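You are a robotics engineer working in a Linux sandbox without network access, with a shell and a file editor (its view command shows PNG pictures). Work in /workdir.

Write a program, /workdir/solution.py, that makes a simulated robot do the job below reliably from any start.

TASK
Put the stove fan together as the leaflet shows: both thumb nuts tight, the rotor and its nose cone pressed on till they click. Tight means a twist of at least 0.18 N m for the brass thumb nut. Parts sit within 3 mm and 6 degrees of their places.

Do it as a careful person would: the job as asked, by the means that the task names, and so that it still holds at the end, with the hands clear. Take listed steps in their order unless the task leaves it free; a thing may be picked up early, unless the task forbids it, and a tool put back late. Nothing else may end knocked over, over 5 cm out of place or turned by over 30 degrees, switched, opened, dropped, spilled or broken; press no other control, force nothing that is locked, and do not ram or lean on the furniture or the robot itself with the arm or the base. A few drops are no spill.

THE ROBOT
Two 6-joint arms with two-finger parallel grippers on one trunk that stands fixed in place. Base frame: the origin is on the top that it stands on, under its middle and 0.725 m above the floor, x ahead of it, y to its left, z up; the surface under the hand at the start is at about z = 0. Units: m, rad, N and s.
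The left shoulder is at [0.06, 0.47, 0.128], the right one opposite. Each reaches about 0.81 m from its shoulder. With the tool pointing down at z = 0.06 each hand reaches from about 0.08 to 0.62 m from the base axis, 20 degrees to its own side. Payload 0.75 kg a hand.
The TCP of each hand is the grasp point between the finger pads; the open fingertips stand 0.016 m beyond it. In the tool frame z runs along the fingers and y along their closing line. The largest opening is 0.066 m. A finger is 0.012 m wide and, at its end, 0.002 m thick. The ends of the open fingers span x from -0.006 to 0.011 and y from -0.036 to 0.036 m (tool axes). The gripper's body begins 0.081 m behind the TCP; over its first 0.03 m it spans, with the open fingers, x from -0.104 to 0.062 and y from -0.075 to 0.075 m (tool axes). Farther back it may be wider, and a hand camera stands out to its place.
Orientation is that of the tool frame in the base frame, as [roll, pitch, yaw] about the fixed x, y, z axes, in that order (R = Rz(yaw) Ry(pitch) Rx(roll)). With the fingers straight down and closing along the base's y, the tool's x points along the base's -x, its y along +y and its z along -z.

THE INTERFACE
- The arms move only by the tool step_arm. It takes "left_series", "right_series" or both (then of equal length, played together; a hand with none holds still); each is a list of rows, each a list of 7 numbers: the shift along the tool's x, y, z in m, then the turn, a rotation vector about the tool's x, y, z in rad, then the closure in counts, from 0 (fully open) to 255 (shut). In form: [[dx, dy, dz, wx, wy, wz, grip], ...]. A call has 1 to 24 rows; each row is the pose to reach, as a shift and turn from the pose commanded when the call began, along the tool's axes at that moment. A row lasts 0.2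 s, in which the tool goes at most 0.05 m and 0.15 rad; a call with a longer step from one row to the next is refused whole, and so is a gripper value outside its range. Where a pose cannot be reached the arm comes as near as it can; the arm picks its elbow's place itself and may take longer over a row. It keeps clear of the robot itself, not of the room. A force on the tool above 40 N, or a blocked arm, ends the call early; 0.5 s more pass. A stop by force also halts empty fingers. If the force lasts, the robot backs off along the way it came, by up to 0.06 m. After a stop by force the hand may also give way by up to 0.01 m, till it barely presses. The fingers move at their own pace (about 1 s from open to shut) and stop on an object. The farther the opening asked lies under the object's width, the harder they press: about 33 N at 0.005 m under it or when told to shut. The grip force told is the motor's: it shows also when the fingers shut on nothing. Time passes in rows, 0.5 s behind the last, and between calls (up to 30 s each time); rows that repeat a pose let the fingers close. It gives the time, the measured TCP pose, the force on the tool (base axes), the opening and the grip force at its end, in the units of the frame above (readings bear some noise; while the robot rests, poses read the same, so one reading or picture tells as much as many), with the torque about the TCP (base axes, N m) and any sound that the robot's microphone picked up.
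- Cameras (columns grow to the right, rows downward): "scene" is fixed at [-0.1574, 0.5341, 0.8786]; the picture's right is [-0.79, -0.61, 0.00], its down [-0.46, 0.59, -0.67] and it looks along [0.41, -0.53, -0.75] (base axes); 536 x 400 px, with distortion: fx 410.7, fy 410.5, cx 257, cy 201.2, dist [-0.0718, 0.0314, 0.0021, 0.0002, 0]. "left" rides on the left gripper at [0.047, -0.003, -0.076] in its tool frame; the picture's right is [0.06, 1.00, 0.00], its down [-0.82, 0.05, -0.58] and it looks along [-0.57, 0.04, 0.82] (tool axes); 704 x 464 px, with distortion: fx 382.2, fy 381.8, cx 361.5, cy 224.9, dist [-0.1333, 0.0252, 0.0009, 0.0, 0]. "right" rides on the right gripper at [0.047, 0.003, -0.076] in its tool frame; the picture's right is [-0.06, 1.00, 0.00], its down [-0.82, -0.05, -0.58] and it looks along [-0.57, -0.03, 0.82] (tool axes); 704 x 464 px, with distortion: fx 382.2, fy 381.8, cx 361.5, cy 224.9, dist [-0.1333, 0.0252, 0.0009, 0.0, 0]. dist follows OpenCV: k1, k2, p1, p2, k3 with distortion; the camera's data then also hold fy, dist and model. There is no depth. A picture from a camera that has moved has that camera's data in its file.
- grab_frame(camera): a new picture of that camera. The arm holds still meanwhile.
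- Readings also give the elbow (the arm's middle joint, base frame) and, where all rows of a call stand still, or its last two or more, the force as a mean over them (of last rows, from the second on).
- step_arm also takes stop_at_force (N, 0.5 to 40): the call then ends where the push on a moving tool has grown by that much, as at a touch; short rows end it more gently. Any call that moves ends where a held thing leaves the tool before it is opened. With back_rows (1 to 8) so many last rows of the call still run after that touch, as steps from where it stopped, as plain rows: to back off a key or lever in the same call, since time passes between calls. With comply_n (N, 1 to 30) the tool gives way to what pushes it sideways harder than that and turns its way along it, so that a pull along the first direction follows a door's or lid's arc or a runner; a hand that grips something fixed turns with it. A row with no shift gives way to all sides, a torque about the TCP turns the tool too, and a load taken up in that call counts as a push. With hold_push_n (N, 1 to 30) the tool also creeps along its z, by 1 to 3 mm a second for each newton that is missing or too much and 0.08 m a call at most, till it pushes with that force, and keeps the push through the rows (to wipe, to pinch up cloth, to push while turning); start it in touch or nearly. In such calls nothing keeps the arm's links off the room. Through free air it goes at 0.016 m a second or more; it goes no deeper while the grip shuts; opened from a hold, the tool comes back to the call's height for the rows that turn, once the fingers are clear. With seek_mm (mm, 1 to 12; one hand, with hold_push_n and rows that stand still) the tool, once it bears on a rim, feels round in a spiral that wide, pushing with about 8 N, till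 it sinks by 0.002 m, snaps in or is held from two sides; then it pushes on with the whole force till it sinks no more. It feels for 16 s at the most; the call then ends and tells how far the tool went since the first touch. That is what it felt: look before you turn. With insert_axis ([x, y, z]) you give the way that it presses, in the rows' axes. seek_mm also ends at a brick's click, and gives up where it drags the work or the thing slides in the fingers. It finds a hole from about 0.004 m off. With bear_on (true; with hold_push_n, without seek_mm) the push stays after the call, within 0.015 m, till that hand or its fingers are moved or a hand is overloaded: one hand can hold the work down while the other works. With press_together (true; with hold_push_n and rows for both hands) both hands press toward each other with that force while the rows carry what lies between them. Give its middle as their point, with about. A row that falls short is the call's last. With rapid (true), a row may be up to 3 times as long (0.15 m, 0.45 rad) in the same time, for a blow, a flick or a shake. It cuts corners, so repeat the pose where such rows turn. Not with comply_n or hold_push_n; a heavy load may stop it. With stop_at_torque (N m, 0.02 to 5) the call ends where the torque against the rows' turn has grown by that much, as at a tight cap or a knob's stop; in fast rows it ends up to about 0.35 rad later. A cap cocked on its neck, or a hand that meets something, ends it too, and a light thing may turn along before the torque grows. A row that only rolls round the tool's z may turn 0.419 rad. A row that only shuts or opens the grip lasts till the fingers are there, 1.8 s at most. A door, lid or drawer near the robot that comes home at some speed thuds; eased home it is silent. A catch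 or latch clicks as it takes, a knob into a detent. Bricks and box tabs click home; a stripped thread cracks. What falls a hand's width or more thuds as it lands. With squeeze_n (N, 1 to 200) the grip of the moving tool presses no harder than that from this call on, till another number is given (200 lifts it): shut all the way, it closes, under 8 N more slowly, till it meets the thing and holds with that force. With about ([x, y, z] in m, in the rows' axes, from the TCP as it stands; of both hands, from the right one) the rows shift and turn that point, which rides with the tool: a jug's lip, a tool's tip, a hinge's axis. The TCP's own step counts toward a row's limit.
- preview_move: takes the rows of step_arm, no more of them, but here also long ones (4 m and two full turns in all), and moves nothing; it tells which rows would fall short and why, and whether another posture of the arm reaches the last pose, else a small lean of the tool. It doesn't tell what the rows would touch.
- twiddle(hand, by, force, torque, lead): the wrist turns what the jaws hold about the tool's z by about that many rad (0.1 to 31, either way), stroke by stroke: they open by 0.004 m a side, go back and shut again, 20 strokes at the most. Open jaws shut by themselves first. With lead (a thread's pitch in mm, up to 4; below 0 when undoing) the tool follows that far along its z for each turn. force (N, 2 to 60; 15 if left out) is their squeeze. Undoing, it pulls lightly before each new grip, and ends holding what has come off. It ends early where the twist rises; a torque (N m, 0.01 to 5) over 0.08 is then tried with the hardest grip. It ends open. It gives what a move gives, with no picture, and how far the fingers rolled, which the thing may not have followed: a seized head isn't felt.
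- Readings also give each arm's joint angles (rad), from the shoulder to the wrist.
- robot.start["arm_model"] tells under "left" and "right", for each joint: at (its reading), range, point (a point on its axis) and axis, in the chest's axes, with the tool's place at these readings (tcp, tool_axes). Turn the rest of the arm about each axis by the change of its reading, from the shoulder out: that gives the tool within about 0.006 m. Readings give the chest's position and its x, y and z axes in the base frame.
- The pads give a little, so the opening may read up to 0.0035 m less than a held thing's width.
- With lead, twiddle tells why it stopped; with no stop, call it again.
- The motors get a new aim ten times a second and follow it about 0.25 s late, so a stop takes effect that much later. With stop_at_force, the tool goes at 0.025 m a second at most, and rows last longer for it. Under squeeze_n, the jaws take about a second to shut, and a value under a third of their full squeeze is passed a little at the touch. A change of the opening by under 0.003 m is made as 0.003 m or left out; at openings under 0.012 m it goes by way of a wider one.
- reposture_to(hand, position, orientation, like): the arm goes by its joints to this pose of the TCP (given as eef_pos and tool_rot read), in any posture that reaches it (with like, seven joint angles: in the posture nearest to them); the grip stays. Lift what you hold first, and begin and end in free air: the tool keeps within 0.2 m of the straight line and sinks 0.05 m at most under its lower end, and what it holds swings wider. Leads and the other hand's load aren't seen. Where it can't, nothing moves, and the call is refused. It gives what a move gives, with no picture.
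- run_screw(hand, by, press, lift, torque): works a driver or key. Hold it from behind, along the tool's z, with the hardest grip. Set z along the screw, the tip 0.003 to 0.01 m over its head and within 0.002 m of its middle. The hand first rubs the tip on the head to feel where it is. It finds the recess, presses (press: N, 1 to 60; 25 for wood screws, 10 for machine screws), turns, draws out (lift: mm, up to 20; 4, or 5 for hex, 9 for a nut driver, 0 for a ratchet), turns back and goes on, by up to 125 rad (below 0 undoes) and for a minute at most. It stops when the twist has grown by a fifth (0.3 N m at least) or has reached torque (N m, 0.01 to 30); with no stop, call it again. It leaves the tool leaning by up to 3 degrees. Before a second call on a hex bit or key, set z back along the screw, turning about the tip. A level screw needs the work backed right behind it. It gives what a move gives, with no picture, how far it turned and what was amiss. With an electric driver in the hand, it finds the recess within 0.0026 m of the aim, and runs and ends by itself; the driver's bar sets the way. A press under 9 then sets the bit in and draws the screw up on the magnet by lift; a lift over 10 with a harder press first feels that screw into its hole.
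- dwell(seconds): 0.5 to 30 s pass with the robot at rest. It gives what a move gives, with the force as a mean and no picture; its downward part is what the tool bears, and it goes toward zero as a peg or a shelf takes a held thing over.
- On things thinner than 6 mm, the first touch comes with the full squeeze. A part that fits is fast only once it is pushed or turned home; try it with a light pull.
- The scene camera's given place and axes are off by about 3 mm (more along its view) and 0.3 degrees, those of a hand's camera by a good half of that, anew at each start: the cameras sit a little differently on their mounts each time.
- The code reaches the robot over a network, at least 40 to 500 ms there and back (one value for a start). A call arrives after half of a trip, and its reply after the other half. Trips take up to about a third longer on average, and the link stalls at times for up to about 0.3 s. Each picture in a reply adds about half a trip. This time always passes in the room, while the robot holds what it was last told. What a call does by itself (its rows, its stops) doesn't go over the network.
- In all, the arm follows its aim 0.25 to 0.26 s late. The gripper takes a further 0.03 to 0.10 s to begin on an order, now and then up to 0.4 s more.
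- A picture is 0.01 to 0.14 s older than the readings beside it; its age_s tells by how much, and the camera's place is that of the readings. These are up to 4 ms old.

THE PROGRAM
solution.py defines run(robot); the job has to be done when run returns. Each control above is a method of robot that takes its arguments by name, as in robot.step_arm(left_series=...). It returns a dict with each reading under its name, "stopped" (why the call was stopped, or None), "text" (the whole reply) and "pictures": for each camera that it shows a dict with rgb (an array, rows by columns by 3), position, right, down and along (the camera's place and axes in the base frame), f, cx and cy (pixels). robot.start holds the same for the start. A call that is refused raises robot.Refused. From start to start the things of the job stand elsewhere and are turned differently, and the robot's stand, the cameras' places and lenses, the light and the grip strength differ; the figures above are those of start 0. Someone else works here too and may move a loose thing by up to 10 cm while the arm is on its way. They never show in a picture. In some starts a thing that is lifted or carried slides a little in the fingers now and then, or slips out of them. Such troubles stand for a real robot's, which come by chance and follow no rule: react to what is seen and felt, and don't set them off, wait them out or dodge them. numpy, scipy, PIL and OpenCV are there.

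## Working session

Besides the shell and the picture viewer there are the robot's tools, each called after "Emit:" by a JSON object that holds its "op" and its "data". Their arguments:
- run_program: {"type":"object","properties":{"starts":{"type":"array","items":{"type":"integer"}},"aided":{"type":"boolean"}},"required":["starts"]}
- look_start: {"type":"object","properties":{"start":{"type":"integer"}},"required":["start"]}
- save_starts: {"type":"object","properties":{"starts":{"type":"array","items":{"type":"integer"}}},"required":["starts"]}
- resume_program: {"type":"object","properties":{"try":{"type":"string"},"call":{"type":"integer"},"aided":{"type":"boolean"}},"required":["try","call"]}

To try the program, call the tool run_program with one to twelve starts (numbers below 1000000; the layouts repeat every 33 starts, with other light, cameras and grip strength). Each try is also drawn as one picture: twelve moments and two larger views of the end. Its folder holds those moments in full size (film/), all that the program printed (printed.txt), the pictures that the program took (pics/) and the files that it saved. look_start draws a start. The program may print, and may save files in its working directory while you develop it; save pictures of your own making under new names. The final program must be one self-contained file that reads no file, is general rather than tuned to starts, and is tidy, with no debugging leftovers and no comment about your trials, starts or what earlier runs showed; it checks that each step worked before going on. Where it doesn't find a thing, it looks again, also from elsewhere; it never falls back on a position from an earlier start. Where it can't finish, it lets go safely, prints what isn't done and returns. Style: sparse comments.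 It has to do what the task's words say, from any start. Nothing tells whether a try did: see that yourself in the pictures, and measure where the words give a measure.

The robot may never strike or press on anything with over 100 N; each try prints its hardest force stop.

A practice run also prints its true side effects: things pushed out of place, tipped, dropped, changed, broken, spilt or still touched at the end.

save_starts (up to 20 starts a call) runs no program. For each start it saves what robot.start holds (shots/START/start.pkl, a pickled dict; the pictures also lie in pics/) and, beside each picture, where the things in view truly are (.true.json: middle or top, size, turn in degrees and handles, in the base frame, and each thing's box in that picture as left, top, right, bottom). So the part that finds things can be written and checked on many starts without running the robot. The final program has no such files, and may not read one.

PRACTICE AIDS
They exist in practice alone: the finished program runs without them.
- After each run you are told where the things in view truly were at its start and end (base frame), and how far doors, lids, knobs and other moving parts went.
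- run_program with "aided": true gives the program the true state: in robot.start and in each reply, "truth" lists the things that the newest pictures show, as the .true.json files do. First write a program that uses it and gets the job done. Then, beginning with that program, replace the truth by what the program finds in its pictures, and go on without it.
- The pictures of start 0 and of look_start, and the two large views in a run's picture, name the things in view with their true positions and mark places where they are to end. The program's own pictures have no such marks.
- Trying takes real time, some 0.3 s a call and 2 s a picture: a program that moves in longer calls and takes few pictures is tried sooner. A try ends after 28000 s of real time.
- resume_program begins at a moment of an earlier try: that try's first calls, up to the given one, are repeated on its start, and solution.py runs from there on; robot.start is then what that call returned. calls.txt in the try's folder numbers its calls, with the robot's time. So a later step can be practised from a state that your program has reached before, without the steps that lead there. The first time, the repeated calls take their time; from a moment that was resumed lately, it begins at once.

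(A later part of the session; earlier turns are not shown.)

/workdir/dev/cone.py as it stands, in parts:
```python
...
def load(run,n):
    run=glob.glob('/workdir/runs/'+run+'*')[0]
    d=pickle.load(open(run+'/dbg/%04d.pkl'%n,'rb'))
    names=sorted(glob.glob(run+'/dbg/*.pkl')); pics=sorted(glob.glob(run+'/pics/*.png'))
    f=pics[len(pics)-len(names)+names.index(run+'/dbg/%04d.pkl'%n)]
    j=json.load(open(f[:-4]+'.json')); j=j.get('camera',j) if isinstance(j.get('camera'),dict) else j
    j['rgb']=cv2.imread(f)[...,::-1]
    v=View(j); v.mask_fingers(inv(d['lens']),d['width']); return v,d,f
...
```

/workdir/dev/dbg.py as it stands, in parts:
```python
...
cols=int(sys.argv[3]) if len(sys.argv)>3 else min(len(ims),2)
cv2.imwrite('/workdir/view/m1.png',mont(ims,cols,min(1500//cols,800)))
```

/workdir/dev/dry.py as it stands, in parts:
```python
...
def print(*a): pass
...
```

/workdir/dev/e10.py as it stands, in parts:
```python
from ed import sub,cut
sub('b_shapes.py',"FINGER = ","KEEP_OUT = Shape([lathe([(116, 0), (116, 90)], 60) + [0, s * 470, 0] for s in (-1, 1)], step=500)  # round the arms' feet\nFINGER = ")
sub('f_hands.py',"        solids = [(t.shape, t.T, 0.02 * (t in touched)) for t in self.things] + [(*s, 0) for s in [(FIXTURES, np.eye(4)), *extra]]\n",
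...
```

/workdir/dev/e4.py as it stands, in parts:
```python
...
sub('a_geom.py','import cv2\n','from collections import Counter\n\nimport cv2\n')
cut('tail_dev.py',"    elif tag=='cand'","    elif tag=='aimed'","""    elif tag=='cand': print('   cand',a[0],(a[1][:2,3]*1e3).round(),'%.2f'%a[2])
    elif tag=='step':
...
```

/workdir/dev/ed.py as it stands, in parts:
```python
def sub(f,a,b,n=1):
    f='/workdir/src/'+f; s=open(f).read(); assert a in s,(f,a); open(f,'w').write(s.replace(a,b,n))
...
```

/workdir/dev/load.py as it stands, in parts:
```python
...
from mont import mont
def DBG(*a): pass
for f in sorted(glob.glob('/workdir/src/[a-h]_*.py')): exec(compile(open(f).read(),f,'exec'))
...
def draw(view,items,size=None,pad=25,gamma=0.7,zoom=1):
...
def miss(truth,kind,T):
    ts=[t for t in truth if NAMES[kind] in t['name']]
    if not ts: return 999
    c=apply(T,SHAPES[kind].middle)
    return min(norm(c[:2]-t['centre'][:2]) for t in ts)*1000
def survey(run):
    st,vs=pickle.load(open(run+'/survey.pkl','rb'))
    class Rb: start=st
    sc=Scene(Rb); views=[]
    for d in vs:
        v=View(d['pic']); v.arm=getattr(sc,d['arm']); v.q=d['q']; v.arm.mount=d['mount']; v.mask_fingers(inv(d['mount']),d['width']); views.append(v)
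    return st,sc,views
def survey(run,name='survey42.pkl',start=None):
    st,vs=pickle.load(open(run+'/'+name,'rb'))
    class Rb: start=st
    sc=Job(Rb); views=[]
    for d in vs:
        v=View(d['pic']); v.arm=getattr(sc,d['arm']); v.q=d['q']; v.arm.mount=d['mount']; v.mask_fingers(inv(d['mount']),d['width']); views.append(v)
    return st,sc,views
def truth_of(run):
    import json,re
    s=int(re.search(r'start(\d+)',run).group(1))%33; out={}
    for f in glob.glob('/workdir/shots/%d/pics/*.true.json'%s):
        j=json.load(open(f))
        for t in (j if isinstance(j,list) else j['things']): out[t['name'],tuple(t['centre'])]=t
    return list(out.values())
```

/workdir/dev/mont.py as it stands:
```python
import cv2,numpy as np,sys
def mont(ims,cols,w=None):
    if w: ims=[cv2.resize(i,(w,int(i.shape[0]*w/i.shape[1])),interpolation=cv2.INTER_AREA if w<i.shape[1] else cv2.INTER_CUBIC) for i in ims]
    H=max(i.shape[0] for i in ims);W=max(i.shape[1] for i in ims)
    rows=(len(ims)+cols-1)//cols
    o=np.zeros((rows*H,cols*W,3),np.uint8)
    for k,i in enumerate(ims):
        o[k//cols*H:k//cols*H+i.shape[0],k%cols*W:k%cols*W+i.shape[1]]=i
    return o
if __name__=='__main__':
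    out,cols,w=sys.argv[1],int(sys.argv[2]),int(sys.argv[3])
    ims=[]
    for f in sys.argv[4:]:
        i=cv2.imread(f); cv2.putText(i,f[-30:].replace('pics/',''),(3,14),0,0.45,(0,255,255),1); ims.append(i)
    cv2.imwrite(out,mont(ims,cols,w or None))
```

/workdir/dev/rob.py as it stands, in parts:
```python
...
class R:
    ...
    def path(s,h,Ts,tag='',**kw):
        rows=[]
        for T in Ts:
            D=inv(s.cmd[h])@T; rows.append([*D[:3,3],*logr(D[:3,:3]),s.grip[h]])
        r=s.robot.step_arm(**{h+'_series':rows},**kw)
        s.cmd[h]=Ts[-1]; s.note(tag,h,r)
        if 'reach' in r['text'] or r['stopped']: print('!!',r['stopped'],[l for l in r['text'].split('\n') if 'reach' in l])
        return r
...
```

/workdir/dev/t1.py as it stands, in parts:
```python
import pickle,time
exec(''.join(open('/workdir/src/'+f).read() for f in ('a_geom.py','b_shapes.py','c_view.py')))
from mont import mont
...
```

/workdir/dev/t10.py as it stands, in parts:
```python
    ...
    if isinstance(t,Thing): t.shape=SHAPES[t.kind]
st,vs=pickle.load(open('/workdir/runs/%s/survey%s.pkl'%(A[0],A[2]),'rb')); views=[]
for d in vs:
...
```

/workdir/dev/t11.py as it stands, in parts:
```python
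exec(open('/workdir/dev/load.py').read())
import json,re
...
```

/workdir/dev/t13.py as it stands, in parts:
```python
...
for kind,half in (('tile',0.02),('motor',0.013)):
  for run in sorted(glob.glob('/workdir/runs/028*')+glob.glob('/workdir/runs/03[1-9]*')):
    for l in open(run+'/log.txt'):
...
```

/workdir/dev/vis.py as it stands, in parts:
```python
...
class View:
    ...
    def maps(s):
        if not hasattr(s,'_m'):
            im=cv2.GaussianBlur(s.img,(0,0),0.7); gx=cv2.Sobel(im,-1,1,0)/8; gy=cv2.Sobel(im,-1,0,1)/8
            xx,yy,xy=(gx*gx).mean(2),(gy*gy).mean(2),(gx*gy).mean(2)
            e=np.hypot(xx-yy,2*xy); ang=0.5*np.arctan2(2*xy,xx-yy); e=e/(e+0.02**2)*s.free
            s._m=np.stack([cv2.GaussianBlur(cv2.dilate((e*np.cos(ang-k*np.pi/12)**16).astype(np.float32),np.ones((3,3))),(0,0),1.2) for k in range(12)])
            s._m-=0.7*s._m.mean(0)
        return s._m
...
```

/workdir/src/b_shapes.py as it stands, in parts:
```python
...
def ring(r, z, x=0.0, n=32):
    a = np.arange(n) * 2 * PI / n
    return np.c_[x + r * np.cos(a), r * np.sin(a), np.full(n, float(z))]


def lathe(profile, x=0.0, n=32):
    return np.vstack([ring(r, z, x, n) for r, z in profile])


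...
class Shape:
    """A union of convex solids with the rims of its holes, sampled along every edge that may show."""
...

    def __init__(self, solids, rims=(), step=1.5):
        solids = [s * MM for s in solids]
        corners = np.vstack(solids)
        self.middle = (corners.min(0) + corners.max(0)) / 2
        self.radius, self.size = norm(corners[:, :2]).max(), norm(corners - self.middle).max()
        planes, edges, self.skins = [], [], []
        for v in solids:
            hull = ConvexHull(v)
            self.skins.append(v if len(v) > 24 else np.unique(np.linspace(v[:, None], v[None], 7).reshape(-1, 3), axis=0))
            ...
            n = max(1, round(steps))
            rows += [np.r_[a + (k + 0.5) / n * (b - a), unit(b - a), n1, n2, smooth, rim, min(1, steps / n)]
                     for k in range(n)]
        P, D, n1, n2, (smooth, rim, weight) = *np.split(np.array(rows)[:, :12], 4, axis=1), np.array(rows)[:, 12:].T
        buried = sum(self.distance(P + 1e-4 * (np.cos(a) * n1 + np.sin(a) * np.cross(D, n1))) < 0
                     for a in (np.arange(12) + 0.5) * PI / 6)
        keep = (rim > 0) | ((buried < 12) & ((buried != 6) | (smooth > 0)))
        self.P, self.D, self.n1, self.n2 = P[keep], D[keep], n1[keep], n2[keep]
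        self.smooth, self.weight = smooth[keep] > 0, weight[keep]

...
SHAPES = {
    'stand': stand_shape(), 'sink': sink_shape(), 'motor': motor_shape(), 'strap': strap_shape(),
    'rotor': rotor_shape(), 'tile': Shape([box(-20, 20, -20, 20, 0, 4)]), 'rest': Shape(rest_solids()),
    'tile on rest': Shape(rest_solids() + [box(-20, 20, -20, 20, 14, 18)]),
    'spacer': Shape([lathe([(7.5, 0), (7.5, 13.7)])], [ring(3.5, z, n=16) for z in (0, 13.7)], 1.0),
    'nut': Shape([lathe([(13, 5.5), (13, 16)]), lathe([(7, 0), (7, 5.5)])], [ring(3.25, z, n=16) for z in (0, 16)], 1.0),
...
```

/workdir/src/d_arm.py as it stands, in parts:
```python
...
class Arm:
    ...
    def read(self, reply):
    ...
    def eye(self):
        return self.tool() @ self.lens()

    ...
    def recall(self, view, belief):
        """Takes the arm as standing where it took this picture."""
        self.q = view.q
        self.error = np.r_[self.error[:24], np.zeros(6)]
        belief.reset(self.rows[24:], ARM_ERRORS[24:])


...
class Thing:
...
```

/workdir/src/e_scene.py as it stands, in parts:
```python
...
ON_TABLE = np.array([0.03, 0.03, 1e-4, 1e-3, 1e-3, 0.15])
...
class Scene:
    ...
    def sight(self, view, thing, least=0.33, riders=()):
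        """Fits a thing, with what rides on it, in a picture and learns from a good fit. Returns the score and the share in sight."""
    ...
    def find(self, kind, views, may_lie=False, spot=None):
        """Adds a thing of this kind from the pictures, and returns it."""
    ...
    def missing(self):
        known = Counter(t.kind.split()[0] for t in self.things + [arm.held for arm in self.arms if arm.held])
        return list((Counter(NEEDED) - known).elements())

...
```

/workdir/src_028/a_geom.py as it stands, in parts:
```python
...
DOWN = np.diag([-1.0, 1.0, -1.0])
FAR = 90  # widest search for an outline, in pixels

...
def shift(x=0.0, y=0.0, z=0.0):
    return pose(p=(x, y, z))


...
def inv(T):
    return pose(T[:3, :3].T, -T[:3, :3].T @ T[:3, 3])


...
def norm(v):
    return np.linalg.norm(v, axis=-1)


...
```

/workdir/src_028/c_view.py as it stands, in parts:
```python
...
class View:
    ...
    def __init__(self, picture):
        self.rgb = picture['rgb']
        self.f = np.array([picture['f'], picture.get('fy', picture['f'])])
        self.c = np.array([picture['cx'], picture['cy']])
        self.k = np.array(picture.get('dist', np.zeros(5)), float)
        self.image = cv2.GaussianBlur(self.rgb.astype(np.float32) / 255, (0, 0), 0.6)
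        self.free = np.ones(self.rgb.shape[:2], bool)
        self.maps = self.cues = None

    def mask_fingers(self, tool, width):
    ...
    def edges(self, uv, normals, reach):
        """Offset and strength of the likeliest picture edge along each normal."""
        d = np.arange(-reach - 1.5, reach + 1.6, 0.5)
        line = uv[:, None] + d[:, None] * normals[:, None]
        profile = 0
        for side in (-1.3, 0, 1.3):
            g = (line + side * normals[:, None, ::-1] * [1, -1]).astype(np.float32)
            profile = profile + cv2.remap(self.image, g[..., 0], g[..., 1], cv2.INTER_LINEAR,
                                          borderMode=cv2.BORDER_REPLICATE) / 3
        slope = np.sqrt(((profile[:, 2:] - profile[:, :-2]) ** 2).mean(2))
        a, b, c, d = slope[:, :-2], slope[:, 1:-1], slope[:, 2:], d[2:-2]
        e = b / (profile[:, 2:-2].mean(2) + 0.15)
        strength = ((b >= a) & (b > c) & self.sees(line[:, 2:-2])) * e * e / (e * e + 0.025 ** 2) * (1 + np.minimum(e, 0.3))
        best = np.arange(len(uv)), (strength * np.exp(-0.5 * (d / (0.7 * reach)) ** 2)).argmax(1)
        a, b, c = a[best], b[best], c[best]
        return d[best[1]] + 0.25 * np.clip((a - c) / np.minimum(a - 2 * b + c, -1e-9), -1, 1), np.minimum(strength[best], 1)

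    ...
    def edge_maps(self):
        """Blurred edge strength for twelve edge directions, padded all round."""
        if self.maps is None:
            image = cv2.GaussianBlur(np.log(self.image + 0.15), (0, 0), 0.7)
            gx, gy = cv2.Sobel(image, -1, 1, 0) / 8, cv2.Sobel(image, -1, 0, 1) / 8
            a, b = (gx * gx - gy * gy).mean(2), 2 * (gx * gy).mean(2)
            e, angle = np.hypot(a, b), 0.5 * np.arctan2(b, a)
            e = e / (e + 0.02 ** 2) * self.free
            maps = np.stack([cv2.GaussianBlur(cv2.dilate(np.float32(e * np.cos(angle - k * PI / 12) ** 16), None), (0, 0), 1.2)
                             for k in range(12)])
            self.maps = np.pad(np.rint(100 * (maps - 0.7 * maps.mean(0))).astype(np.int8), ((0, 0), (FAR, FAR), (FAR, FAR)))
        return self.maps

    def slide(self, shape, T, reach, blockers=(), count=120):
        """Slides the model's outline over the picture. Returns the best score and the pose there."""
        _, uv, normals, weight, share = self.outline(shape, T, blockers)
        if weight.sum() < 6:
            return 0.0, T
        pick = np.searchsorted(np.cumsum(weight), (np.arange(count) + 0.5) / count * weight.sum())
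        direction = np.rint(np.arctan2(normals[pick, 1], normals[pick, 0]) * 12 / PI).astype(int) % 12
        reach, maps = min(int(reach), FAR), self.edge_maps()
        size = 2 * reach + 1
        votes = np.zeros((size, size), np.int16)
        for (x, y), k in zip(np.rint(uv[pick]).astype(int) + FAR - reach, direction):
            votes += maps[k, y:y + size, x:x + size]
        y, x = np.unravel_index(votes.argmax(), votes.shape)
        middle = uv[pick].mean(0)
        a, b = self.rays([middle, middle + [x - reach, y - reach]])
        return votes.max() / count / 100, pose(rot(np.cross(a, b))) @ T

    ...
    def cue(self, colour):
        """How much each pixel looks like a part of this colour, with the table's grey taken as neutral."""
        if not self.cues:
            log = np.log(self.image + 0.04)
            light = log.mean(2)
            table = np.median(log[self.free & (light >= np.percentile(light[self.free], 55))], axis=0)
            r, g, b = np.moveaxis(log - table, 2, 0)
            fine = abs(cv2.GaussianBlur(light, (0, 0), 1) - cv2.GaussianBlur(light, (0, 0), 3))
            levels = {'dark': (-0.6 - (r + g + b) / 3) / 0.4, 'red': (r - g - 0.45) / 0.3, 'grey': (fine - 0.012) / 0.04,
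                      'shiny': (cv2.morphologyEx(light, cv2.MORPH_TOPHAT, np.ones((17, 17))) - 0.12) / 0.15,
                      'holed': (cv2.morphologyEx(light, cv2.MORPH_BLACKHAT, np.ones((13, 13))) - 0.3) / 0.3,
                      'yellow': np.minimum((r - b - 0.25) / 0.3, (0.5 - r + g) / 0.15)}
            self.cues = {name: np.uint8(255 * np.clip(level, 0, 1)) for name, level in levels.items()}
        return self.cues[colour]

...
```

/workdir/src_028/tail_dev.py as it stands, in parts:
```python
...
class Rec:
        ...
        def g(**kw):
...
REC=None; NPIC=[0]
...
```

Emit:
{"op": "run_program", "data": {"starts": [33,35,37,38,39,42,45,48,50,51,53]}}

```text
start 33: the program ran to its end; ended at 589 s after 530 calls; force stops 0; side effects: none; picture: runs/033_start33/film.png
truly, at the start (base frame, m): stove fan stand middle [0.282, 0.061, 0.087], turned 88.0 degrees; thermoelectric tile middle [0.249, 0.35, 0.016], turned -110.0 degrees; finned heat sink middle [0.15, -0.118, 0.028], turned -118.0 degrees; fan motor middle [0.364, 0.198, 0.014], turned -104.0 degrees; motor strap middle [0.062, 0.198, 0.009], turned 134.0 degrees; steel spacer middle [0.332, 0.386, 0.007], turned -125.0 degrees; steel spacer middle [0.363, 0.0, 0.007], turned 90.0 degrees; brass thumb nut middle [0.385, -0.422, 0.008], turned -171.0 degrees; brass thumb nut middle [0.3, -0.44, 0.008], turned -34.0 degrees; three-vaned rotor middle [0.379, -0.207, 0.016], turned 120.0 degrees; nose cone middle [0.405, -0.354, 0.01], turned 176.0 degrees; tile rest middle [0.249, 0.35, 0.007], turned -110.0 degrees; leaflet middle [0.554, 0.169, 0.118], turned -96.0 degrees; fountain cover middle [0.245, -0.62, 0.013], turned -90.0 degrees
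truly, at the end (base frame, m): stove fan stand middle [0.282, 0.061, 0.087], turned 88.0 degrees; thermoelectric tile middle [0.249, 0.35, 0.016], turned -110.0 degrees; finned heat sink middle [0.15, -0.118, 0.028], turned -118.0 degrees; fan motor middle [0.364, 0.198, 0.014], turned -104.0 degrees; motor strap middle [0.062, 0.198, 0.009], turned 134.0 degrees; steel spacer middle [0.332, 0.386, 0.007], turned -125.0 degrees; steel spacer middle [0.363, 0.0, 0.007], turned 90.0 degrees; brass thumb nut middle [0.385, -0.422, 0.008], turned -171.0 degrees; brass thumb nut middle [0.3, -0.44, 0.008], turned -34.0 degrees; three-vaned rotor middle [0.379, -0.207, 0.016], turned 120.0 degrees; nose cone middle [0.405, -0.354, 0.01], turned 176.0 degrees; tile rest middle [0.249, 0.35, 0.007], turned -110.0 degrees; fountain cover middle [0.245, -0.62, 0.013], turned -90.0 degrees; new fountain filter middle [0.06, -0.7, 0.014], turned -90.0 degrees
to be seen
Trouble while finding the spacer: the spacer is nowhere to be seen
Trouble while finding the spacer: the spacer is nowhere to be seen
Trouble while finding the spacer: the spacer is nowhere to be seen
Trouble while finding the spacer: the spacer is nowhere to be seen
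Trouble while finding the spacer: the spacer is nowhere to be seen
Trouble while finding the spacer: the spacer is nowhere to be seen
END ['finding the spacer', 'setting up the stand'] [('rotor', False), ('cone', False)]

start 35: the program ran to its end; ended at 2135 s after 1124 calls; force stops 0; side effects: none; picture: runs/033_start35/film.png
truly, at the start (base frame, m): stove fan stand middle [0.218, 0.003, 0.087], turned 73.0 degrees; thermoelectric tile middle [0.242, 0.316, 0.016], turned -81.0 degrees; finned heat sink middle [0.362, 0.047, 0.028], turned -58.0 degrees; fan motor middle [0.27, 0.175, 0.014], turned -86.0 degrees; motor strap middle [0.405, 0.255, 0.009], turned 111.0 degrees; steel spacer middle [0.144, 0.268, 0.007], turned 53.0 degrees; steel spacer middle [0.401, -0.112, 0.007], turned 60.0 degrees; brass thumb nut middle [0.445, -0.124, 0.008], turned 36.0 degrees; brass thumb nut middle [0.495, -0.17, 0.008], turned -8.0 degrees; three-vaned rotor middle [0.35, -0.274, 0.016], turned 92.0 degrees; nose cone middle [0.203, -0.384, 0.01], turned 125.0 degrees; leaflet middle [0.569, 0.184, 0.118], turned -89.0 degrees; tile rest middle [0.242, 0.316, 0.007], turned -81.0 degrees
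truly, at the end (base frame, m): stove fan stand middle [0.197, -0.011, 0.087], turned -3.0 degrees; thermoelectric tile middle [0.198, -0.011, 0.11], turned -93.0 degrees; finned heat sink middle [0.197, -0.011, 0.14], turned -3.0 degrees; fan motor middle [0.196, -0.025, 0.147], turned -3.0 degrees; motor strap middle [0.197, -0.011, 0.155], turned -3.0 degrees; steel spacer middle [0.233, -0.013, 0.157], turned 77.0 degrees; steel spacer middle [0.161, -0.009, 0.157], turned 67.0 degrees; brass thumb nut middle [0.233, -0.013, 0.172], turned 114.0 degrees; brass thumb nut middle [0.161, -0.009, 0.172], turned 10.0 degrees; three-vaned rotor middle [0.207, -0.055, 0.143], turned 172.0 degrees; nose cone middle [0.194, -0.074, 0.146], turned -2.0 degrees; fountain cover middle [0.245, -0.62, 0.013], turned -90.0 degrees; tile rest middle [0.242, 0.316, 0.007], turned -81.0 degrees
Trouble while fitting the sink: the sink is not where it was
END [] [('rotor', True), ('cone', True)]

start 37: the program did not end by itself; ended at 83 s after 62 calls; force stops 0; side effects: none; picture: runs/033_start37/film.png
truly, at the start (base frame, m): stove fan stand middle [0.489, -0.157, 0.087], turned 102.0 degrees; thermoelectric tile middle [0.203, 0.324, 0.016], turned -111.0 degrees; finned heat sink middle [0.152, 0.023, 0.028], turned -4.0 degrees; fan motor middle [0.34, 0.189, 0.014], turned -114.0 degrees; motor strap middle [0.354, 0.317, 0.009], turned -117.0 degrees; steel spacer middle [0.363, -0.11, 0.007], turned 78.0 degrees; steel spacer middle [0.346, -0.281, 0.007], turned -81.0 degrees; brass thumb nut middle [0.32, -0.219, 0.008], turned 78.0 degrees; brass thumb nut middle [0.264, -0.013, 0.008], turned 169.0 degrees; three-vaned rotor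 middle [0.248, -0.348, 0.016], turned 177.0 degrees; nose cone middle [0.289, -0.12, 0.01], turned 13.0 degrees; leaflet middle [0.569, 0.182, 0.118], turned -94.0 degrees; tile rest middle [0.203, 0.324, 0.007], turned -111.0 degrees
truly, at the end (base frame, m): stove fan stand middle [0.489, -0.157, 0.087], turned 102.0 degrees; thermoelectric tile middle [0.203, 0.324, 0.016], turned -111.0 degrees; finned heat sink middle [0.152, 0.023, 0.028], turned -4.0 degrees; fan motor middle [0.34, 0.189, 0.014], turned -114.0 degrees; motor strap middle [0.354, 0.317, 0.009], turned -117.0 degrees; steel spacer middle [0.363, -0.11, 0.007], turned 78.0 degrees; steel spacer middle [0.346, -0.281, 0.007], turned -81.0 degrees; brass thumb nut middle [0.32, -0.219, 0.008], turned 78.0 degrees; brass thumb nut middle [0.264, -0.013, 0.008], turned 169.0 degrees; three-vaned rotor middle [0.248, -0.348, 0.016], turned 177.0 degrees; nose cone middle [0.289, -0.12, 0.01], turned 13.0 degrees; fountain cover middle [0.245, -0.62, 0.013], turned -90.0 degrees; tile rest middle [0.203, 0.324, 0.007], turned -111.0 degrees; new fountain filter middle [0.06, -0.7, 0.014], turned -90.0 degrees

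start 38: the program ran to its end; ended at 1670 s after 1042 calls; force stops 0; side effects: none; picture: runs/033_start38/film.png
truly, at the start (base frame, m): stove fan stand middle [0.298, -0.03, 0.087], turned 51.0 degrees; thermoelectric tile middle [0.231, 0.149, 0.016], turned -105.0 degrees; finned heat sink middle [0.444, -0.196, 0.028], turned -164.0 degrees; fan motor middle [0.367, 0.102, 0.014], turned -86.0 degrees; motor strap middle [0.366, 0.276, 0.009], turned 178.0 degrees; steel spacer middle [0.285, 0.354, 0.007], turned -45.0 degrees; steel spacer middle [0.298, 0.098, 0.007], turned -104.0 degrees; brass thumb nut middle [0.424, -0.314, 0.008], turned -98.0 degrees; brass thumb nut middle [0.24, -0.152, 0.008], turned -85.0 degrees; three-vaned rotor middle [0.252, -0.264, 0.016], turned 10.0 degrees; nose cone middle [0.413, -0.433, 0.01], turned 42.0 degrees; tile rest middle [0.231, 0.149, 0.007], turned -105.0 degrees; leaflet middle [0.557, 0.109, 0.118], turned -88.0 degrees
truly, at the end (base frame, m): stove fan stand middle [0.192, -0.015, 0.087], turned -6.0 degrees; thermoelectric tile middle [0.192, -0.015, 0.11], turned -97.0 degrees; finned heat sink middle [0.191, -0.016, 0.14], turned 174.0 degrees; fan motor middle [0.19, -0.03, 0.147], turned -6.0 degrees; motor strap middle [0.191, -0.016, 0.155], turned 174.0 degrees; steel spacer middle [0.228, -0.02, 0.157], turned -30.0 degrees; steel spacer middle [0.156, -0.012, 0.157], turned -53.0 degrees; brass thumb nut middle [0.227, -0.02, 0.172], turned -133.0 degrees; brass thumb nut middle [0.156, -0.011, 0.172], turned 109.0 degrees; three-vaned rotor middle [0.178, -0.058, 0.137], turned 175.0 degrees; fountain cover middle [0.245, -0.67, 0.013], turned -90.0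 degrees; tile rest middle [0.231, 0.149, 0.007], turned -105.0 degrees
END [] [('rotor', True), ('cone', True)]

start 39: the program ran to its end; ended at 1992 s after 1079 calls; force stops 0; side effects: none; picture: runs/033_start39/film.png
truly, at the start (base frame, m): stove fan stand middle [0.194, 0.028, 0.087], turned -1.0 degrees; thermoelectric tile middle [0.171, 0.328, 0.016], turned -86.0 degrees; finned heat sink middle [0.246, 0.181, 0.028], turned 49.0 degrees; fan motor middle [0.371, 0.105, 0.014], turned -91.0 degrees; motor strap middle [0.246, 0.365, 0.009], turned 94.0 degrees; steel spacer middle [0.312, 0.058, 0.007], turned 27.0 degrees; brass thumb nut middle [0.329, -0.438, 0.008], turned -50.0 degrees; brass thumb nut middle [0.499, -0.12, 0.008], turned -135.0 degrees; three-vaned rotor middle [0.351, -0.213, 0.016], turned -167.0 degrees; nose cone middle [0.577, -0.173, 0.01], turned -59.0 degrees; leaflet middle [0.561, 0.182, 0.118], turned -88.0 degrees; tile rest middle [0.171, 0.328, 0.007], turned -86.0 degrees
truly, at the end (base frame, m): stove fan stand middle [0.176, -0.012, 0.087], turned -5.0 degrees; thermoelectric tile middle [0.176, -0.013, 0.11], turned 85.0 degrees; finned heat sink middle [0.175, -0.013, 0.14], turned 175.0 degrees; fan motor middle [0.174, -0.026, 0.147], turned -4.0 degrees; motor strap middle [0.175, -0.013, 0.155], turned -5.0 degrees; steel spacer middle [0.14, -0.01, 0.157], turned 15.0 degrees; steel spacer middle [0.211, -0.015, 0.157], turned 165.0 degrees; brass thumb nut middle [0.211, -0.015, 0.172], turned -54.0 degrees; brass thumb nut middle [0.14, -0.009, 0.172], turned -125.0 degrees; three-vaned rotor middle [0.168, -0.056, 0.158], turned -4.0 degrees; fountain cover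 middle [0.245, -0.62, 0.013], turned -90.0 degrees; tile rest middle [0.171, 0.328, 0.007], turned -86.0 degrees
END [] [('rotor', True), ('cone', True)]

start 42: the program ran to its end; ended at 2478 s after 1341 calls; force stops 0; side effects: none; picture: runs/033_start42/film.png
truly, at the start (base frame, m): stove fan stand middle [0.228, 0.033, 0.087], turned 167.0 degrees; thermoelectric tile middle [0.194, 0.302, 0.016], turned -62.0 degrees; finned heat sink middle [0.113, 0.168, 0.028], turned -12.0 degrees; fan motor middle [0.389, 0.182, 0.014], turned -68.0 degrees; motor strap middle [0.304, 0.324, 0.009], turned 0.0 degrees; steel spacer middle [0.349, 0.044, 0.007], turned -4.0 degrees; steel spacer middle [0.097, -0.202, 0.007], turned 56.0 degrees; brass thumb nut middle [0.457, -0.309, 0.008], turned -111.0 degrees; brass thumb nut middle [0.315, -0.109, 0.008], turned -152.0 degrees; three-vaned rotor middle [0.299, -0.247, 0.016], turned -87.0 degrees; nose cone middle [0.182, -0.194, 0.01], turned 68.0 degrees; tile rest middle [0.194, 0.302, 0.007], turned -62.0 degrees; leaflet middle [0.567, 0.18, 0.118], turned -89.0 degrees
truly, at the end (base frame, m): stove fan stand middle [0.182, -0.011, 0.087], turned -4.0 degrees; thermoelectric tile middle [0.182, -0.011, 0.11], turned -94.0 degrees; finned heat sink middle [0.182, -0.012, 0.14], turned -4.0 degrees; fan motor middle [0.181, -0.025, 0.147], turned -4.0 degrees; motor strap middle [0.182, -0.011, 0.155], turned -4.0 degrees; steel spacer middle [0.147, -0.009, 0.157], turned -72.0 degrees; steel spacer middle [0.218, -0.013, 0.157], turned -23.0 degrees; brass thumb nut middle [0.218, -0.013, 0.172], turned 85.0 degrees; brass thumb nut middle [0.146, -0.008, 0.172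], turned -31.0 degrees; three-vaned rotor middle [0.175, -0.055, 0.158], turned -4.0 degrees; nose cone middle [0.178, -0.074, 0.146], turned -3.0 degrees; fountain cover middle [0.245, -0.62, 0.013], turned -90.0 degrees; tile rest middle [0.194, 0.302, 0.007], turned -62.0 degrees; new fountain filter middle [0.06, -0.7, 0.014], turned -90.0 degrees
Trouble while fitting the spacer: the spacer is not where it was
Trouble while running a thumb nut down: the nut slipped out of the fingers
Trouble while running a thumb nut down: the nut slipped out of the fingers
END [] [('rotor', True), ('cone', True)]

start 45: the program ran to its end; ended at 1988 s after 1092 calls; force stops 0; side effects: none; picture: runs/033_start45/film.png
truly, at the start (base frame, m): stove fan stand middle [0.192, -0.126, 0.087], turned -87.0 degrees; thermoelectric tile middle [0.321, 0.231, 0.016], turned -61.0 degrees; finned heat sink middle [0.184, 0.074, 0.028], turned -142.0 degrees; fan motor middle [0.375, 0.021, 0.014], turned -122.0 degrees; motor strap middle [0.03, 0.155, 0.009], turned 104.0 degrees; steel spacer middle [0.226, 0.35, 0.007], turned -153.0 degrees; steel spacer middle [0.307, -0.435, 0.007], turned -101.0 degrees; brass thumb nut middle [0.32, -0.106, 0.008], turned -92.0 degrees; brass thumb nut middle [0.375, -0.085, 0.008], turned -28.0 degrees; three-vaned rotor middle [0.227, -0.315, 0.016], turned -164.0 degrees; nose cone middle [0.434, -0.308, 0.01], turned -63.0 degrees; tile rest middle [0.321, 0.231, 0.007], turned -61.0 degrees
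truly, at the end (base frame, m): stove fan stand middle [0.188, -0.02, 0.087], turned -6.0 degrees; thermoelectric tile middle [0.189, -0.021, 0.11], turned -96.0 degrees; finned heat sink middle [0.188, -0.021, 0.14], turned -6.0 degrees; fan motor middle [0.187, -0.034, 0.147], turned -6.0 degrees; motor strap middle [0.188, -0.021, 0.155], turned 174.0 degrees; steel spacer middle [0.153, -0.017, 0.157], turned -166.0 degrees; steel spacer middle [0.224, -0.024, 0.157], turned -109.0 degrees; brass thumb nut middle [0.153, -0.017, 0.172], turned 76.0 degrees; brass thumb nut middle [0.224, -0.024, 0.172], turned -14.0 degrees; three-vaned rotor middle [0.179, -0.064, 0.158], turned -6.0 degrees; fountain cover middle [0.245, -0.67, 0.013], turned -90.0 degrees; tile rest middle [0.321, 0.231, 0.007], turned -61.0 degrees
END [] [('rotor', True), ('cone', True)]

start 48: the program ran to its end; ended at 2643 s after 1338 calls; force stops 0; side effects: none; picture: runs/033_start48/film.png
truly, at the start (base frame, m): stove fan stand middle [0.21, -0.003, 0.087], turned -95.0 degrees; thermoelectric tile middle [0.244, 0.299, 0.016], turned -58.0 degrees; finned heat sink middle [0.155, 0.17, 0.028], turned -3.0 degrees; fan motor middle [0.303, 0.086, 0.014], turned -113.0 degrees; motor strap middle [0.378, 0.226, 0.009], turned -78.0 degrees; steel spacer middle [0.505, -0.158, 0.007], turned -83.0 degrees; steel spacer middle [0.245, -0.329, 0.007], turned 167.0 degrees; brass thumb nut middle [0.566, -0.16, 0.008], turned -29.0 degrees; brass thumb nut middle [0.172, -0.186, 0.008], turned 5.0 degrees; three-vaned rotor middle [0.451, -0.412, 0.016], turned 176.0 degrees; nose cone middle [0.375, -0.21, 0.01], turned -35.0 degrees; leaflet middle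 [0.55, 0.196, 0.118], turned -86.0 degrees; tile rest middle [0.244, 0.299, 0.007], turned -58.0 degrees
truly, at the end (base frame, m): stove fan stand middle [0.196, -0.008, 0.087], turned -6.0 degrees; thermoelectric tile middle [0.197, -0.009, 0.11], turned -96.0 degrees; finned heat sink middle [0.197, -0.009, 0.14], turned -6.0 degrees; fan motor middle [0.195, -0.022, 0.147], turned -6.0 degrees; motor strap middle [0.197, -0.009, 0.155], turned 174.0 degrees; steel spacer middle [0.161, -0.005, 0.157], turned -87.0 degrees; steel spacer middle [0.233, -0.012, 0.157], turned 130.0 degrees; brass thumb nut middle [0.161, -0.005, 0.172], turned -145.0 degrees; brass thumb nut middle [0.232, -0.012, 0.172], turned -56.0 degrees; three-vaned rotor middle [0.188, -0.052, 0.159], turned -7.0 degrees; fountain cover middle [0.245, -0.62, 0.013], turned -90.0 degrees; tile rest middle [0.244, 0.299, 0.007], turned -58.0 degrees; new fountain filter middle [0.06, -0.7, 0.014], turned -90.0 degrees; leaflet middle [0.55, 0.196, 0.118], turned -86.0 degrees
Trouble while fitting the motor: the motor does not go in
END [] [('rotor', True), ('cone', True)]

start 50: the program ran to its end; ended at 1897 s after 1168 calls; force stops 0; side effects: none; picture: runs/033_start50/film.png
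truly, at the start (base frame, m): stove fan stand middle [0.367, -0.025, 0.087], turned -6.0 degrees; thermoelectric tile middle [0.298, 0.173, 0.016], turned -106.0 degrees; finned heat sink middle [0.149, -0.08, 0.028], turned 172.0 degrees; fan motor middle [0.392, 0.197, 0.014], turned -76.0 degrees; motor strap middle [0.32, 0.281, 0.009], turned 26.0 degrees; steel spacer middle [0.221, 0.034, 0.007], turned 150.0 degrees; steel spacer middle [0.309, -0.136, 0.007], turned 161.0 degrees; brass thumb nut middle [0.431, -0.296, 0.008], turned -49.0 degrees; brass thumb nut middle [0.336, -0.194, 0.008], turned -98.0 degrees; three-vaned rotor middle [0.106, -0.29, 0.016], turned -81.0 degrees; nose cone middle [0.337, -0.43, 0.01], turned -153.0 degrees; tile rest middle [0.298, 0.173, 0.007], turned -106.0 degrees; leaflet middle [0.571, 0.174, 0.118], turned -90.0 degrees
truly, at the end (base frame, m): stove fan stand middle [0.184, -0.006, 0.087], turned -5.0 degrees; thermoelectric tile middle [0.184, -0.006, 0.11], turned -95.0 degrees; finned heat sink middle [0.184, -0.007, 0.14], turned 175.0 degrees; fan motor middle [0.182, -0.02, 0.147], turned -6.0 degrees; motor strap middle [0.184, -0.006, 0.155], turned -5.0 degrees; steel spacer middle [0.22, -0.01, 0.157], turned 78.0 degrees; steel spacer middle [0.149, -0.003, 0.157], turned -147.0 degrees; brass thumb nut middle [0.22, -0.009, 0.172], turned -22.0 degrees; brass thumb nut middle [0.148, -0.003, 0.172], turned 114.0 degrees; three-vaned rotor middle [0.175, -0.05, 0.159], turned -6.0 degrees; nose cone middle [0.177, -0.069, 0.146], turned -7.0 degrees; fountain cover middle [0.245, -0.62, 0.013], turned -90.0 degrees; tile rest middle [0.298, 0.173, 0.007], turned -106.0 degrees; new fountain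 filter middle [0.06, -0.7, 0.014], turned -90.0 degrees
Trouble while fitting the motor: the motor does not sit right
END [] [('rotor', True), ('cone', True)]

start 51: the program ran to its end; ended at 2551 s after 1491 calls; force stops 1, the hardest at 40 N; side effects: none; picture: runs/033_start51/film.png
truly, at the start (base frame, m): stove fan stand middle [0.443, -0.099, 0.087], turned 176.0 degrees; thermoelectric tile middle [0.143, 0.337, 0.016], turned -114.0 degrees; finned heat sink middle [0.248, 0.178, 0.028], turned 106.0 degrees; fan motor middle [0.355, 0.168, 0.014], turned -69.0 degrees; motor strap middle [0.284, 0.357, 0.009], turned -69.0 degrees; steel spacer middle [0.321, 0.266, 0.007], turned 107.0 degrees; steel spacer middle [0.281, -0.236, 0.007], turned -169.0 degrees; brass thumb nut middle [0.458, -0.273, 0.008], turned 96.0 degrees; brass thumb nut middle [0.33, -0.365, 0.008], turned 164.0 degrees; three-vaned rotor middle [0.067, -0.191, 0.016], turned -83.0 degrees; nose cone middle [0.273, -0.016, 0.01], turned 144.0 degrees; leaflet middle [0.543, 0.277, 0.118], turned -91.0 degrees; tile rest middle [0.143, 0.337, 0.007], turned -114.0 degrees
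truly, at the end (base frame, m): stove fan stand middle [0.184, 0.0, 0.087], turned -8.0 degrees; thermoelectric tile middle [0.184, 0.0, 0.11], turned -98.0 degrees; finned heat sink middle [0.184, -0.001, 0.14], turned 172.0 degrees; fan motor middle [0.182, -0.014, 0.147], turned -7.0 degrees; motor strap middle [0.184, 0.0, 0.155], turned -8.0 degrees; steel spacer middle [0.22, -0.005, 0.157], turned 149.0 degrees; steel spacer middle [0.149, 0.005, 0.157], turned 148.0 degrees; brass thumb nut middle [0.148, 0.005, 0.172], turned -165.0 degrees; brass thumb nut middle [0.22, -0.005, 0.172], turned 95.0 degrees; three-vaned rotor middle [0.174, -0.044, 0.158], turned -8.0 degrees; nose cone middle [0.176, -0.063, 0.146], turned -9.0 degrees; fountain cover middle [0.245, -0.62, 0.013], turned -90.0 degrees; tile rest middle [0.143, 0.337, 0.007], turned -114.0 degrees; new fountain filter middle [0.06, -0.7, 0.014], turned -90.0 degrees; leaflet middle [0.543, 0.277, 0.118], turned -91.0 degrees
Trouble while setting up the stand: the cone is not where it was
Trouble while fitting the tile: the tile cannot be reached by the fingers
Trouble while fitting the tile: the left arm was stopped: stopped in row 4 (left hand): the force on the tool
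Trouble while fitting the sink: the sink slipped out of the fingers
END [] [('rotor', True), ('cone', True)]

start 53: the program ran to its end; ended at 1777 s after 1044 calls; force stops 0; side effects: none; picture: runs/033_start53/film.png
truly, at the start (base frame, m): stove fan stand middle [0.302, -0.092, 0.087], turned 52.0 degrees; thermoelectric tile middle [0.243, 0.247, 0.016], turned -120.0 degrees; finned heat sink middle [0.2, 0.114, 0.028], turned -134.0 degrees; fan motor middle [0.327, 0.152, 0.014], turned -90.0 degrees; motor strap middle [0.159, 0.342, 0.009], turned -35.0 degrees; steel spacer middle [0.328, -0.282, 0.007], turned 62.0 degrees; steel spacer middle [0.326, -0.23, 0.007], turned 134.0 degrees; brass thumb nut middle [0.13, -0.127, 0.008], turned 177.0 degrees; brass thumb nut middle [0.232, -0.429, 0.008], turned -63.0 degrees; three-vaned rotor middle [0.224, -0.317, 0.016], turned 95.0 degrees; nose cone middle [0.357, -0.517, 0.01], turned 86.0 degrees; tile rest middle [0.243, 0.247, 0.007], turned -120.0 degrees; fountain cover middle [0.195, -0.67, 0.013], turned -90.0 degrees
truly, at the end (base frame, m): stove fan stand middle [0.185, -0.016, 0.087], turned -5.0 degrees; thermoelectric tile middle [0.185, -0.016, 0.11], turned -95.0 degrees; finned heat sink middle [0.185, -0.017, 0.14], turned 175.0 degrees; fan motor middle [0.183, -0.03, 0.147], turned -5.0 degrees; motor strap middle [0.185, -0.016, 0.155], turned 175.0 degrees; steel spacer middle [0.149, -0.013, 0.157], turned 60.0 degrees; steel spacer middle [0.221, -0.019, 0.157], turned 63.0 degrees; brass thumb nut middle [0.221, -0.019, 0.172], turned -161.0 degrees; brass thumb nut middle [0.149, -0.012, 0.172], turned -167.0 degrees; three-vaned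 rotor middle [0.193, -0.061, 0.143], turned 169.0 degrees; nose cone middle [0.179, -0.079, 0.146], turned -4.0 degrees; fountain cover middle [0.195, -0.67, 0.013], turned -90.0 degrees; tile rest middle [0.243, 0.246, 0.007], turned -120.0 degrees
END [] [('rotor', True), ('cone', True)]
```

```bash
cd /workdir/runs; ls 033_start37 | tr '\n' ' '; cat 033_start37/printed.txt | tail -5 | cut -c1-300; tail -7 033_start37/log.txt | cut -c1-150; tail -2 033_start37/calls.txt; echo; tail -3 025_start4/printed.txt | cut -c1-200; grep -e 'cand spacer' -e 'cand leaf' 033_start33/log.txt | head -24 | tr -s ' ' | tr '\n' ';'
```

```text
calls.txt ck0000.pkl film film.png lag.txt log.txt pics printed.txt solution.py survey62.pkl ===== finding the stand call 0
   cand stand [ 493. -161.] 0.67
   cand stand [179.  43.] 0.22
61 82.4 s dwell
62 82.8 s grab_frame

 cand leaflet [510. 169.] 0.30; cand leaflet [546. 173.] 0.67; cand leaflet [555. 166.] 0.68; cand leaflet [547. 170.] 0.68; cand leaflet [552. 166.] 0.64; cand spacer [362. 6.] 0.61; cand spacer [328. 392.] 0.40; cand spacer [ 22. -354.] 0.17; cand spacer [ 17. -365.] 0.00; cand spacer [ 312. -566.] 0.19; cand spacer [329. 390.] 0.48; cand spacer [ 23. -354.] 0.16; cand spacer [ 17. -365.] 0.00; cand spacer [ 313. -569.] 0.20; cand spacer [ 312. -557.] 0.43; cand spacer [333. 393.] 0.46; cand spacer [ 23. -356.] 0.22; cand spacer [ 420. -190.] 0.26; cand spacer [ 446. -203.] 0.25; cand spacer [ 282. -529.] 0.27; cand spacer on its side [332. 397.] 0.37; cand spacer on its side [329. 391.] 0.33; cand spacer on its side [ 255. -560.] 0.40; cand spacer on its side [246. 21.] 0.48;
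```

```bash
cd /workdir/dev; export OMP_NUM_THREADS=1 OPENBLAS_NUM_THREADS=1; sed -n 30,60p load.py; tail -3 ../runs/025_start4/calls.txt; tail -3 ../runs/025_start4/log.txt; cat > t14.py <<'E'
exec(open('/workdir/dev/load.py').read())
import faulthandler,resource; faulthandler.enable(); faulthandler.dump_traceback_later(200,exit=True)
def DBG(tag,*a):
    if tag=='cand' and (len(sys.argv)<4 or sys.argv[3] in a[0]): print(a[0],(a[1][:2,3]*1e3).round(),'%.2f'%a[2],end='; ',flush=True)
st,sc,views=survey('/workdir/runs/'+sys.argv[1],'survey%s.pkl'%sys.argv[2])
for k in sc.missing():
    t=time.time(); sc.find(k,views); print('\n',k,'%.1fs'%(time.time()-t),resource.getrusage(0).ru_maxrss//1000,'MB',end=' ')
E
python3 t14.py 033_start37 62 stand 2>&1 | tail -30
```

```text
def survey(run,name='survey42.pkl',start=None):
    st,vs=pickle.load(open(run+'/'+name,'rb'))
    class Rb: start=st
    sc=Job(Rb); views=[]
    for d in vs:
        v=View(d['pic']); v.arm=getattr(sc,d['arm']); v.q=d['q']; v.arm.mount=d['mount']; v.mask_fingers(inv(d['mount']),d['width']); views.append(v)
    return st,sc,views
def truth_of(run):
    import json,re
    s=int(re.search(r'start(\d+)',run).group(1))%33; out={}
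    for f in glob.glob('/workdir/shots/%d/pics/*.true.json'%s):
        j=json.load(open(f))
        for t in (j if isinstance(j,list) else j['things']): out[t['name'],tuple(t['centre'])]=t
    return list(out.values())
40 38.7 s grab_frame
41 40.7 s reposture_to
42 40.8 s grab_frame
   cand tile on rest [370. 285.] 0.26
   cand tile on rest [ 292. -318.] 0.20
 42 tile on rest 881.9
stand [ 493. -161.] 0.67; stand [179.  43.] 0.22; stand [167.  98.] 0.19; stand [ 229. -312.] 0.16; stand [-12.  68.] 0.22; 
 stand 6.6s 442 MB 
 rotor 0.4s 442 MB 
 tile 1.5s 455 MB 
 leaflet 3.4s 455 MB 
 sink 1.7s 455 MB 
 motor 1.0s 455 MB 
 strap 1.0s 455 MB 
 nut 0.4s 455 MB 
 nut 0.3s 455 MB 
 spacer 0.8s 455 MB 
 spacer 0.8s 455 MB 
 cone 0.8s 455 MB 
```

```bash
cd /workdir/dev; export OMP_NUM_THREADS=1 OPENBLAS_NUM_THREADS=1; cat > t15.py <<'E'
exec(open('/workdir/dev/load.py').read())
st,sc,views=survey('/workdir/runs/033_start33','survey62.pkl')
for k in sc.missing(): sc.find(k,views)
th=Thing('spacer',shift(0.329,0.391),ON_TABLE*[.1,.1,1,1,1,.01],sc.belief); ims=[]
for v in views:
    v.arm.recall(v,sc.belief); s,share=sc.sight(v,th)
    if share:
        T=inv(v.arm.eye())@th.T; print('%.2f %.2f d%.2f'%(s,share,norm(T[:3,3])),end=' | ')
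        ims.append(draw(v,[(th.shape,T)],240,12))
cv2.imwrite('/workdir/view/m1.png',mont(ims,5,240))
E
python3 t15.py; grep -e 'cand spacer \[3[23].\. 3' ../runs/033_start33/log.txt | tr -s ' ' | cut -d']' -f2 | tr '\n' ' '
```

```text
0.64 1.00 d0.37 | 0.46 1.00 d0.39 | 0.37 1.00 d0.44 | 0.41 1.00 d0.39 | 0.56 1.00 d0.39 |  0.40  0.48  0.46  0.42  0.47  0.41  0.47  0.44  0.45 
```

View /workdir/view/m1.png

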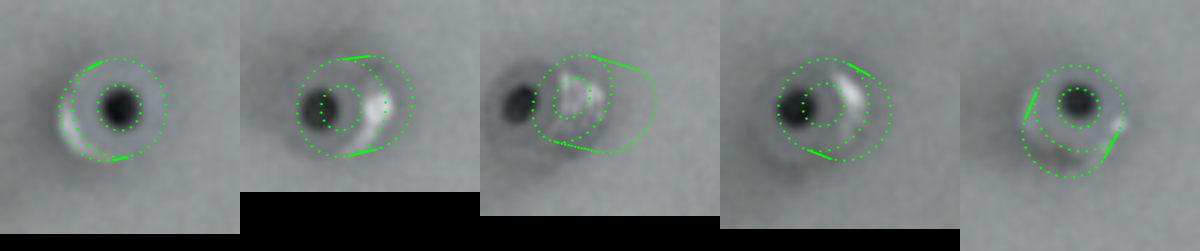

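```bash
cd /workdir/dev; export OMP_NUM_THREADS=1 OPENBLAS_NUM_THREADS=1; cat > e12.py <<'E'
from ed import sub,cut
sub('c_view.py',"""        self.rgb = picture['rgb']
""","")
sub('c_view.py',"""        self.image = cv2.GaussianBlur(self.rgb.astype(np.float32) / 255, (0, 0), 0.6)
        self.free = np.ones(self.rgb.shape[:2], bool)
        self.maps = self.cues = None
""","""        self.pixels = cv2.GaussianBlur(np.uint16(picture['rgb']) * 257, (0, 0), 0.6)
        self.free = np.ones(self.pixels.shape[:2], bool)
        self.maps = self.cues = None
        DBG('view', self, picture)

    @property
    def image(self):
        return self.pixels / WHITE
""")
sub('a_geom.py',"FAR = 90","WHITE = np.float32(65535)\nFAR = 90")
sub('c_view.py',"""cv2.remap(self.image, g[..., 0], g[..., 1], cv2.INTER_LINEAR,
                                          borderMode=cv2.BORDER_REPLICATE) / 3""","""cv2.remap(self.pixels, g[..., 0], g[..., 1], cv2.INTER_LINEAR,
                                          borderMode=cv2.BORDER_REPLICATE) / WHITE / 3""")
sub('c_view.py',"twelve edge directions, padded all round.","twelve edge directions.")
sub('c_view.py',"np.pad(np.rint(100 * (maps - 0.7 * maps.mean(0))).astype(np.int8), ((0, 0), (FAR, FAR), (FAR, FAR)))","np.rint(100 * (maps - 0.7 * maps.mean(0))).astype(np.int8)")
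sub('c_view.py',""".astype(int) + FAR - reach, direction):
            votes += maps[k, y:y + size, x:x + size]
""",""".astype(int) - reach, direction):
            window = maps[k, max(y, 0):y + size, max(x, 0):x + size]
            votes[max(-y, 0):, max(-x, 0):][:window.shape[0], :window.shape[1]] += window
""")
sub('c_view.py',"{name: np.uint8(255 * np.clip(level, 0, 1)) for","{name: cv2.pyrDown(np.uint8(255 * np.clip(level, 0, 1))) for")
sub('c_view.py',"return self.cues[colour]","return cv2.pyrUp(self.cues[colour])")
sub('tail_dev.py',"""    n=REC.n
""","""    if tag=='view': a[0].rgb=a[1]['rgb']; return
    n=REC.n
""")
sub('b_shapes.py',"rims=(), step=1.5):","rims=(), step=1.5, rim_weight=1):")
sub('b_shapes.py',"smooth[keep] > 0, weight[keep]","smooth[keep] > 0, (weight * np.where(rim, rim_weight, 1))[keep]")
E
python3 e12.py; sed -i "s/^def DBG(\*a): pass/def DBG(*a):\n    if a[0]=='view': a[1].rgb=a[2]['rgb']/" load.py
cat > t16.py <<'E'
exec(open('/workdir/dev/load.py').read())
W=float(sys.argv[1]); SHAPES['spacer']=Shape([lathe([(7.5,0),(7.5,13.7)])],[ring(3.5,z,n=16) for z in (0,13.7)],1.0,W)
res={}
for run in sorted(glob.glob('/workdir/runs/028*')+glob.glob('/workdir/runs/03[1-9]*')):
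    if not os.path.exists(run+'/survey62.pkl'): continue
    truth=truth_of(run); c=[]
    def DBG(tag,*a):
        if tag=='cand': c.append((a[0],miss(truth,a[0],a[1]),a[2],a[3]))
    st,sc,views=survey(run,'survey62.pkl')
    for k in sc.missing():
        c.clear(); t=sc.find(k,views)
        res.setdefault(k,[]).append((run[-10:].lstrip('_'),max([s for _,m,s,w in c if m<30],default=0),max([(s,w) for _,m,s,w in c if m>=30],default=(0,0)),t and miss(truth,k,t.T)))
import resource; print(len(res['nut'])//2,'surveys',resource.getrusage(0).ru_maxrss//1000,'MB')
for k,r in res.items():
    if k=='leaflet' or (W!=1 and k!='spacer'): continue
    print(k,'true low',['%.2f'%x[1] for x in sorted(r,key=lambda x:x[1])[:7]],'false high',['%.2f/%.1f'%x[2] for x in sorted(r,key=lambda x:-x[2][0])[:5]],'missed',[(x[0],x[3] and round(x[3])) for x in r if not x[3] or x[3]>30])
E
(python3 t16.py 1 > /tmp/a.txt 2>&1 &  python3 t16.py 3 > /tmp/b.txt 2>&1; wait); cat /tmp/a.txt /tmp/b.txt | tr -d "'"
```

```text
23 surveys 359 MB
stand true low [0.64, 0.67, 0.68, 0.69, 0.70, 0.70, 0.71] false high [0.31/0.6, 0.31/0.5, 0.29/0.5, 0.29/0.5, 0.29/0.5] missed []
rotor true low [0.00, 0.77, 0.79, 0.79, 0.80, 0.80, 0.81] false high [0.77/1.0, 0.00/0.0, 0.00/0.0, 0.00/0.0, 0.00/0.0] missed [(33_start48, 31)]
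tile true low [0.52, 0.74, 0.76, 0.77, 0.77, 0.78, 0.78] false high [0.36/0.5, 0.34/0.6, 0.30/1.0, 0.30/1.0, 0.29/1.0] missed []
sink true low [0.54, 0.63, 0.65, 0.67, 0.67, 0.68, 0.69] false high [0.31/0.6, 0.29/0.8, 0.28/1.0, 0.27/0.8, 0.27/0.7] missed []
motor true low [0.57, 0.64, 0.67, 0.68, 0.69, 0.69, 0.69] false high [0.63/1.0, 0.60/1.0, 0.57/1.0, 0.56/1.0, 0.55/1.0] missed []
strap true low [0.64, 0.72, 0.73, 0.75, 0.76, 0.76, 0.76] false high [0.61/0.5, 0.59/0.7, 0.55/0.4, 0.47/0.7, 0.44/0.6] missed []
nut true low [0.74, 0.75, 0.75, 0.77, 0.80, 0.80, 0.80] false high [0.42/0.2, 0.41/0.2, 0.33/0.3, 0.33/0.3, 0.00/0.0] missed []
spacer true low [0.44, 0.46, 0.54, 0.57, 0.58, 0.59, 0.61] false high [0.80/1.0, 0.71/1.0, 0.71/0.8, 0.70/0.7, 0.61/0.7] missed [(32_start14, 332), (32_start24, 183), (33_start33, None)]
cone true low [0.00, 0.31, 0.41, 0.47, 0.49, 0.50, 0.50] false high [0.62/0.6, 0.61/0.6, 0.56/0.5, 0.49/0.4, 0.47/0.6] missed [(32_start25, None), (33_start39, None)]
23 surveys 357 MB
spacer true low [0.52, 0.58, 0.62, 0.64, 0.64, 0.66, 0.68] false high [0.79/1.0, 0.73/0.8, 0.73/1.0, 0.56/0.3, 0.46/0.8] missed [(32_start14, 332), (32_start24, 183)]
```

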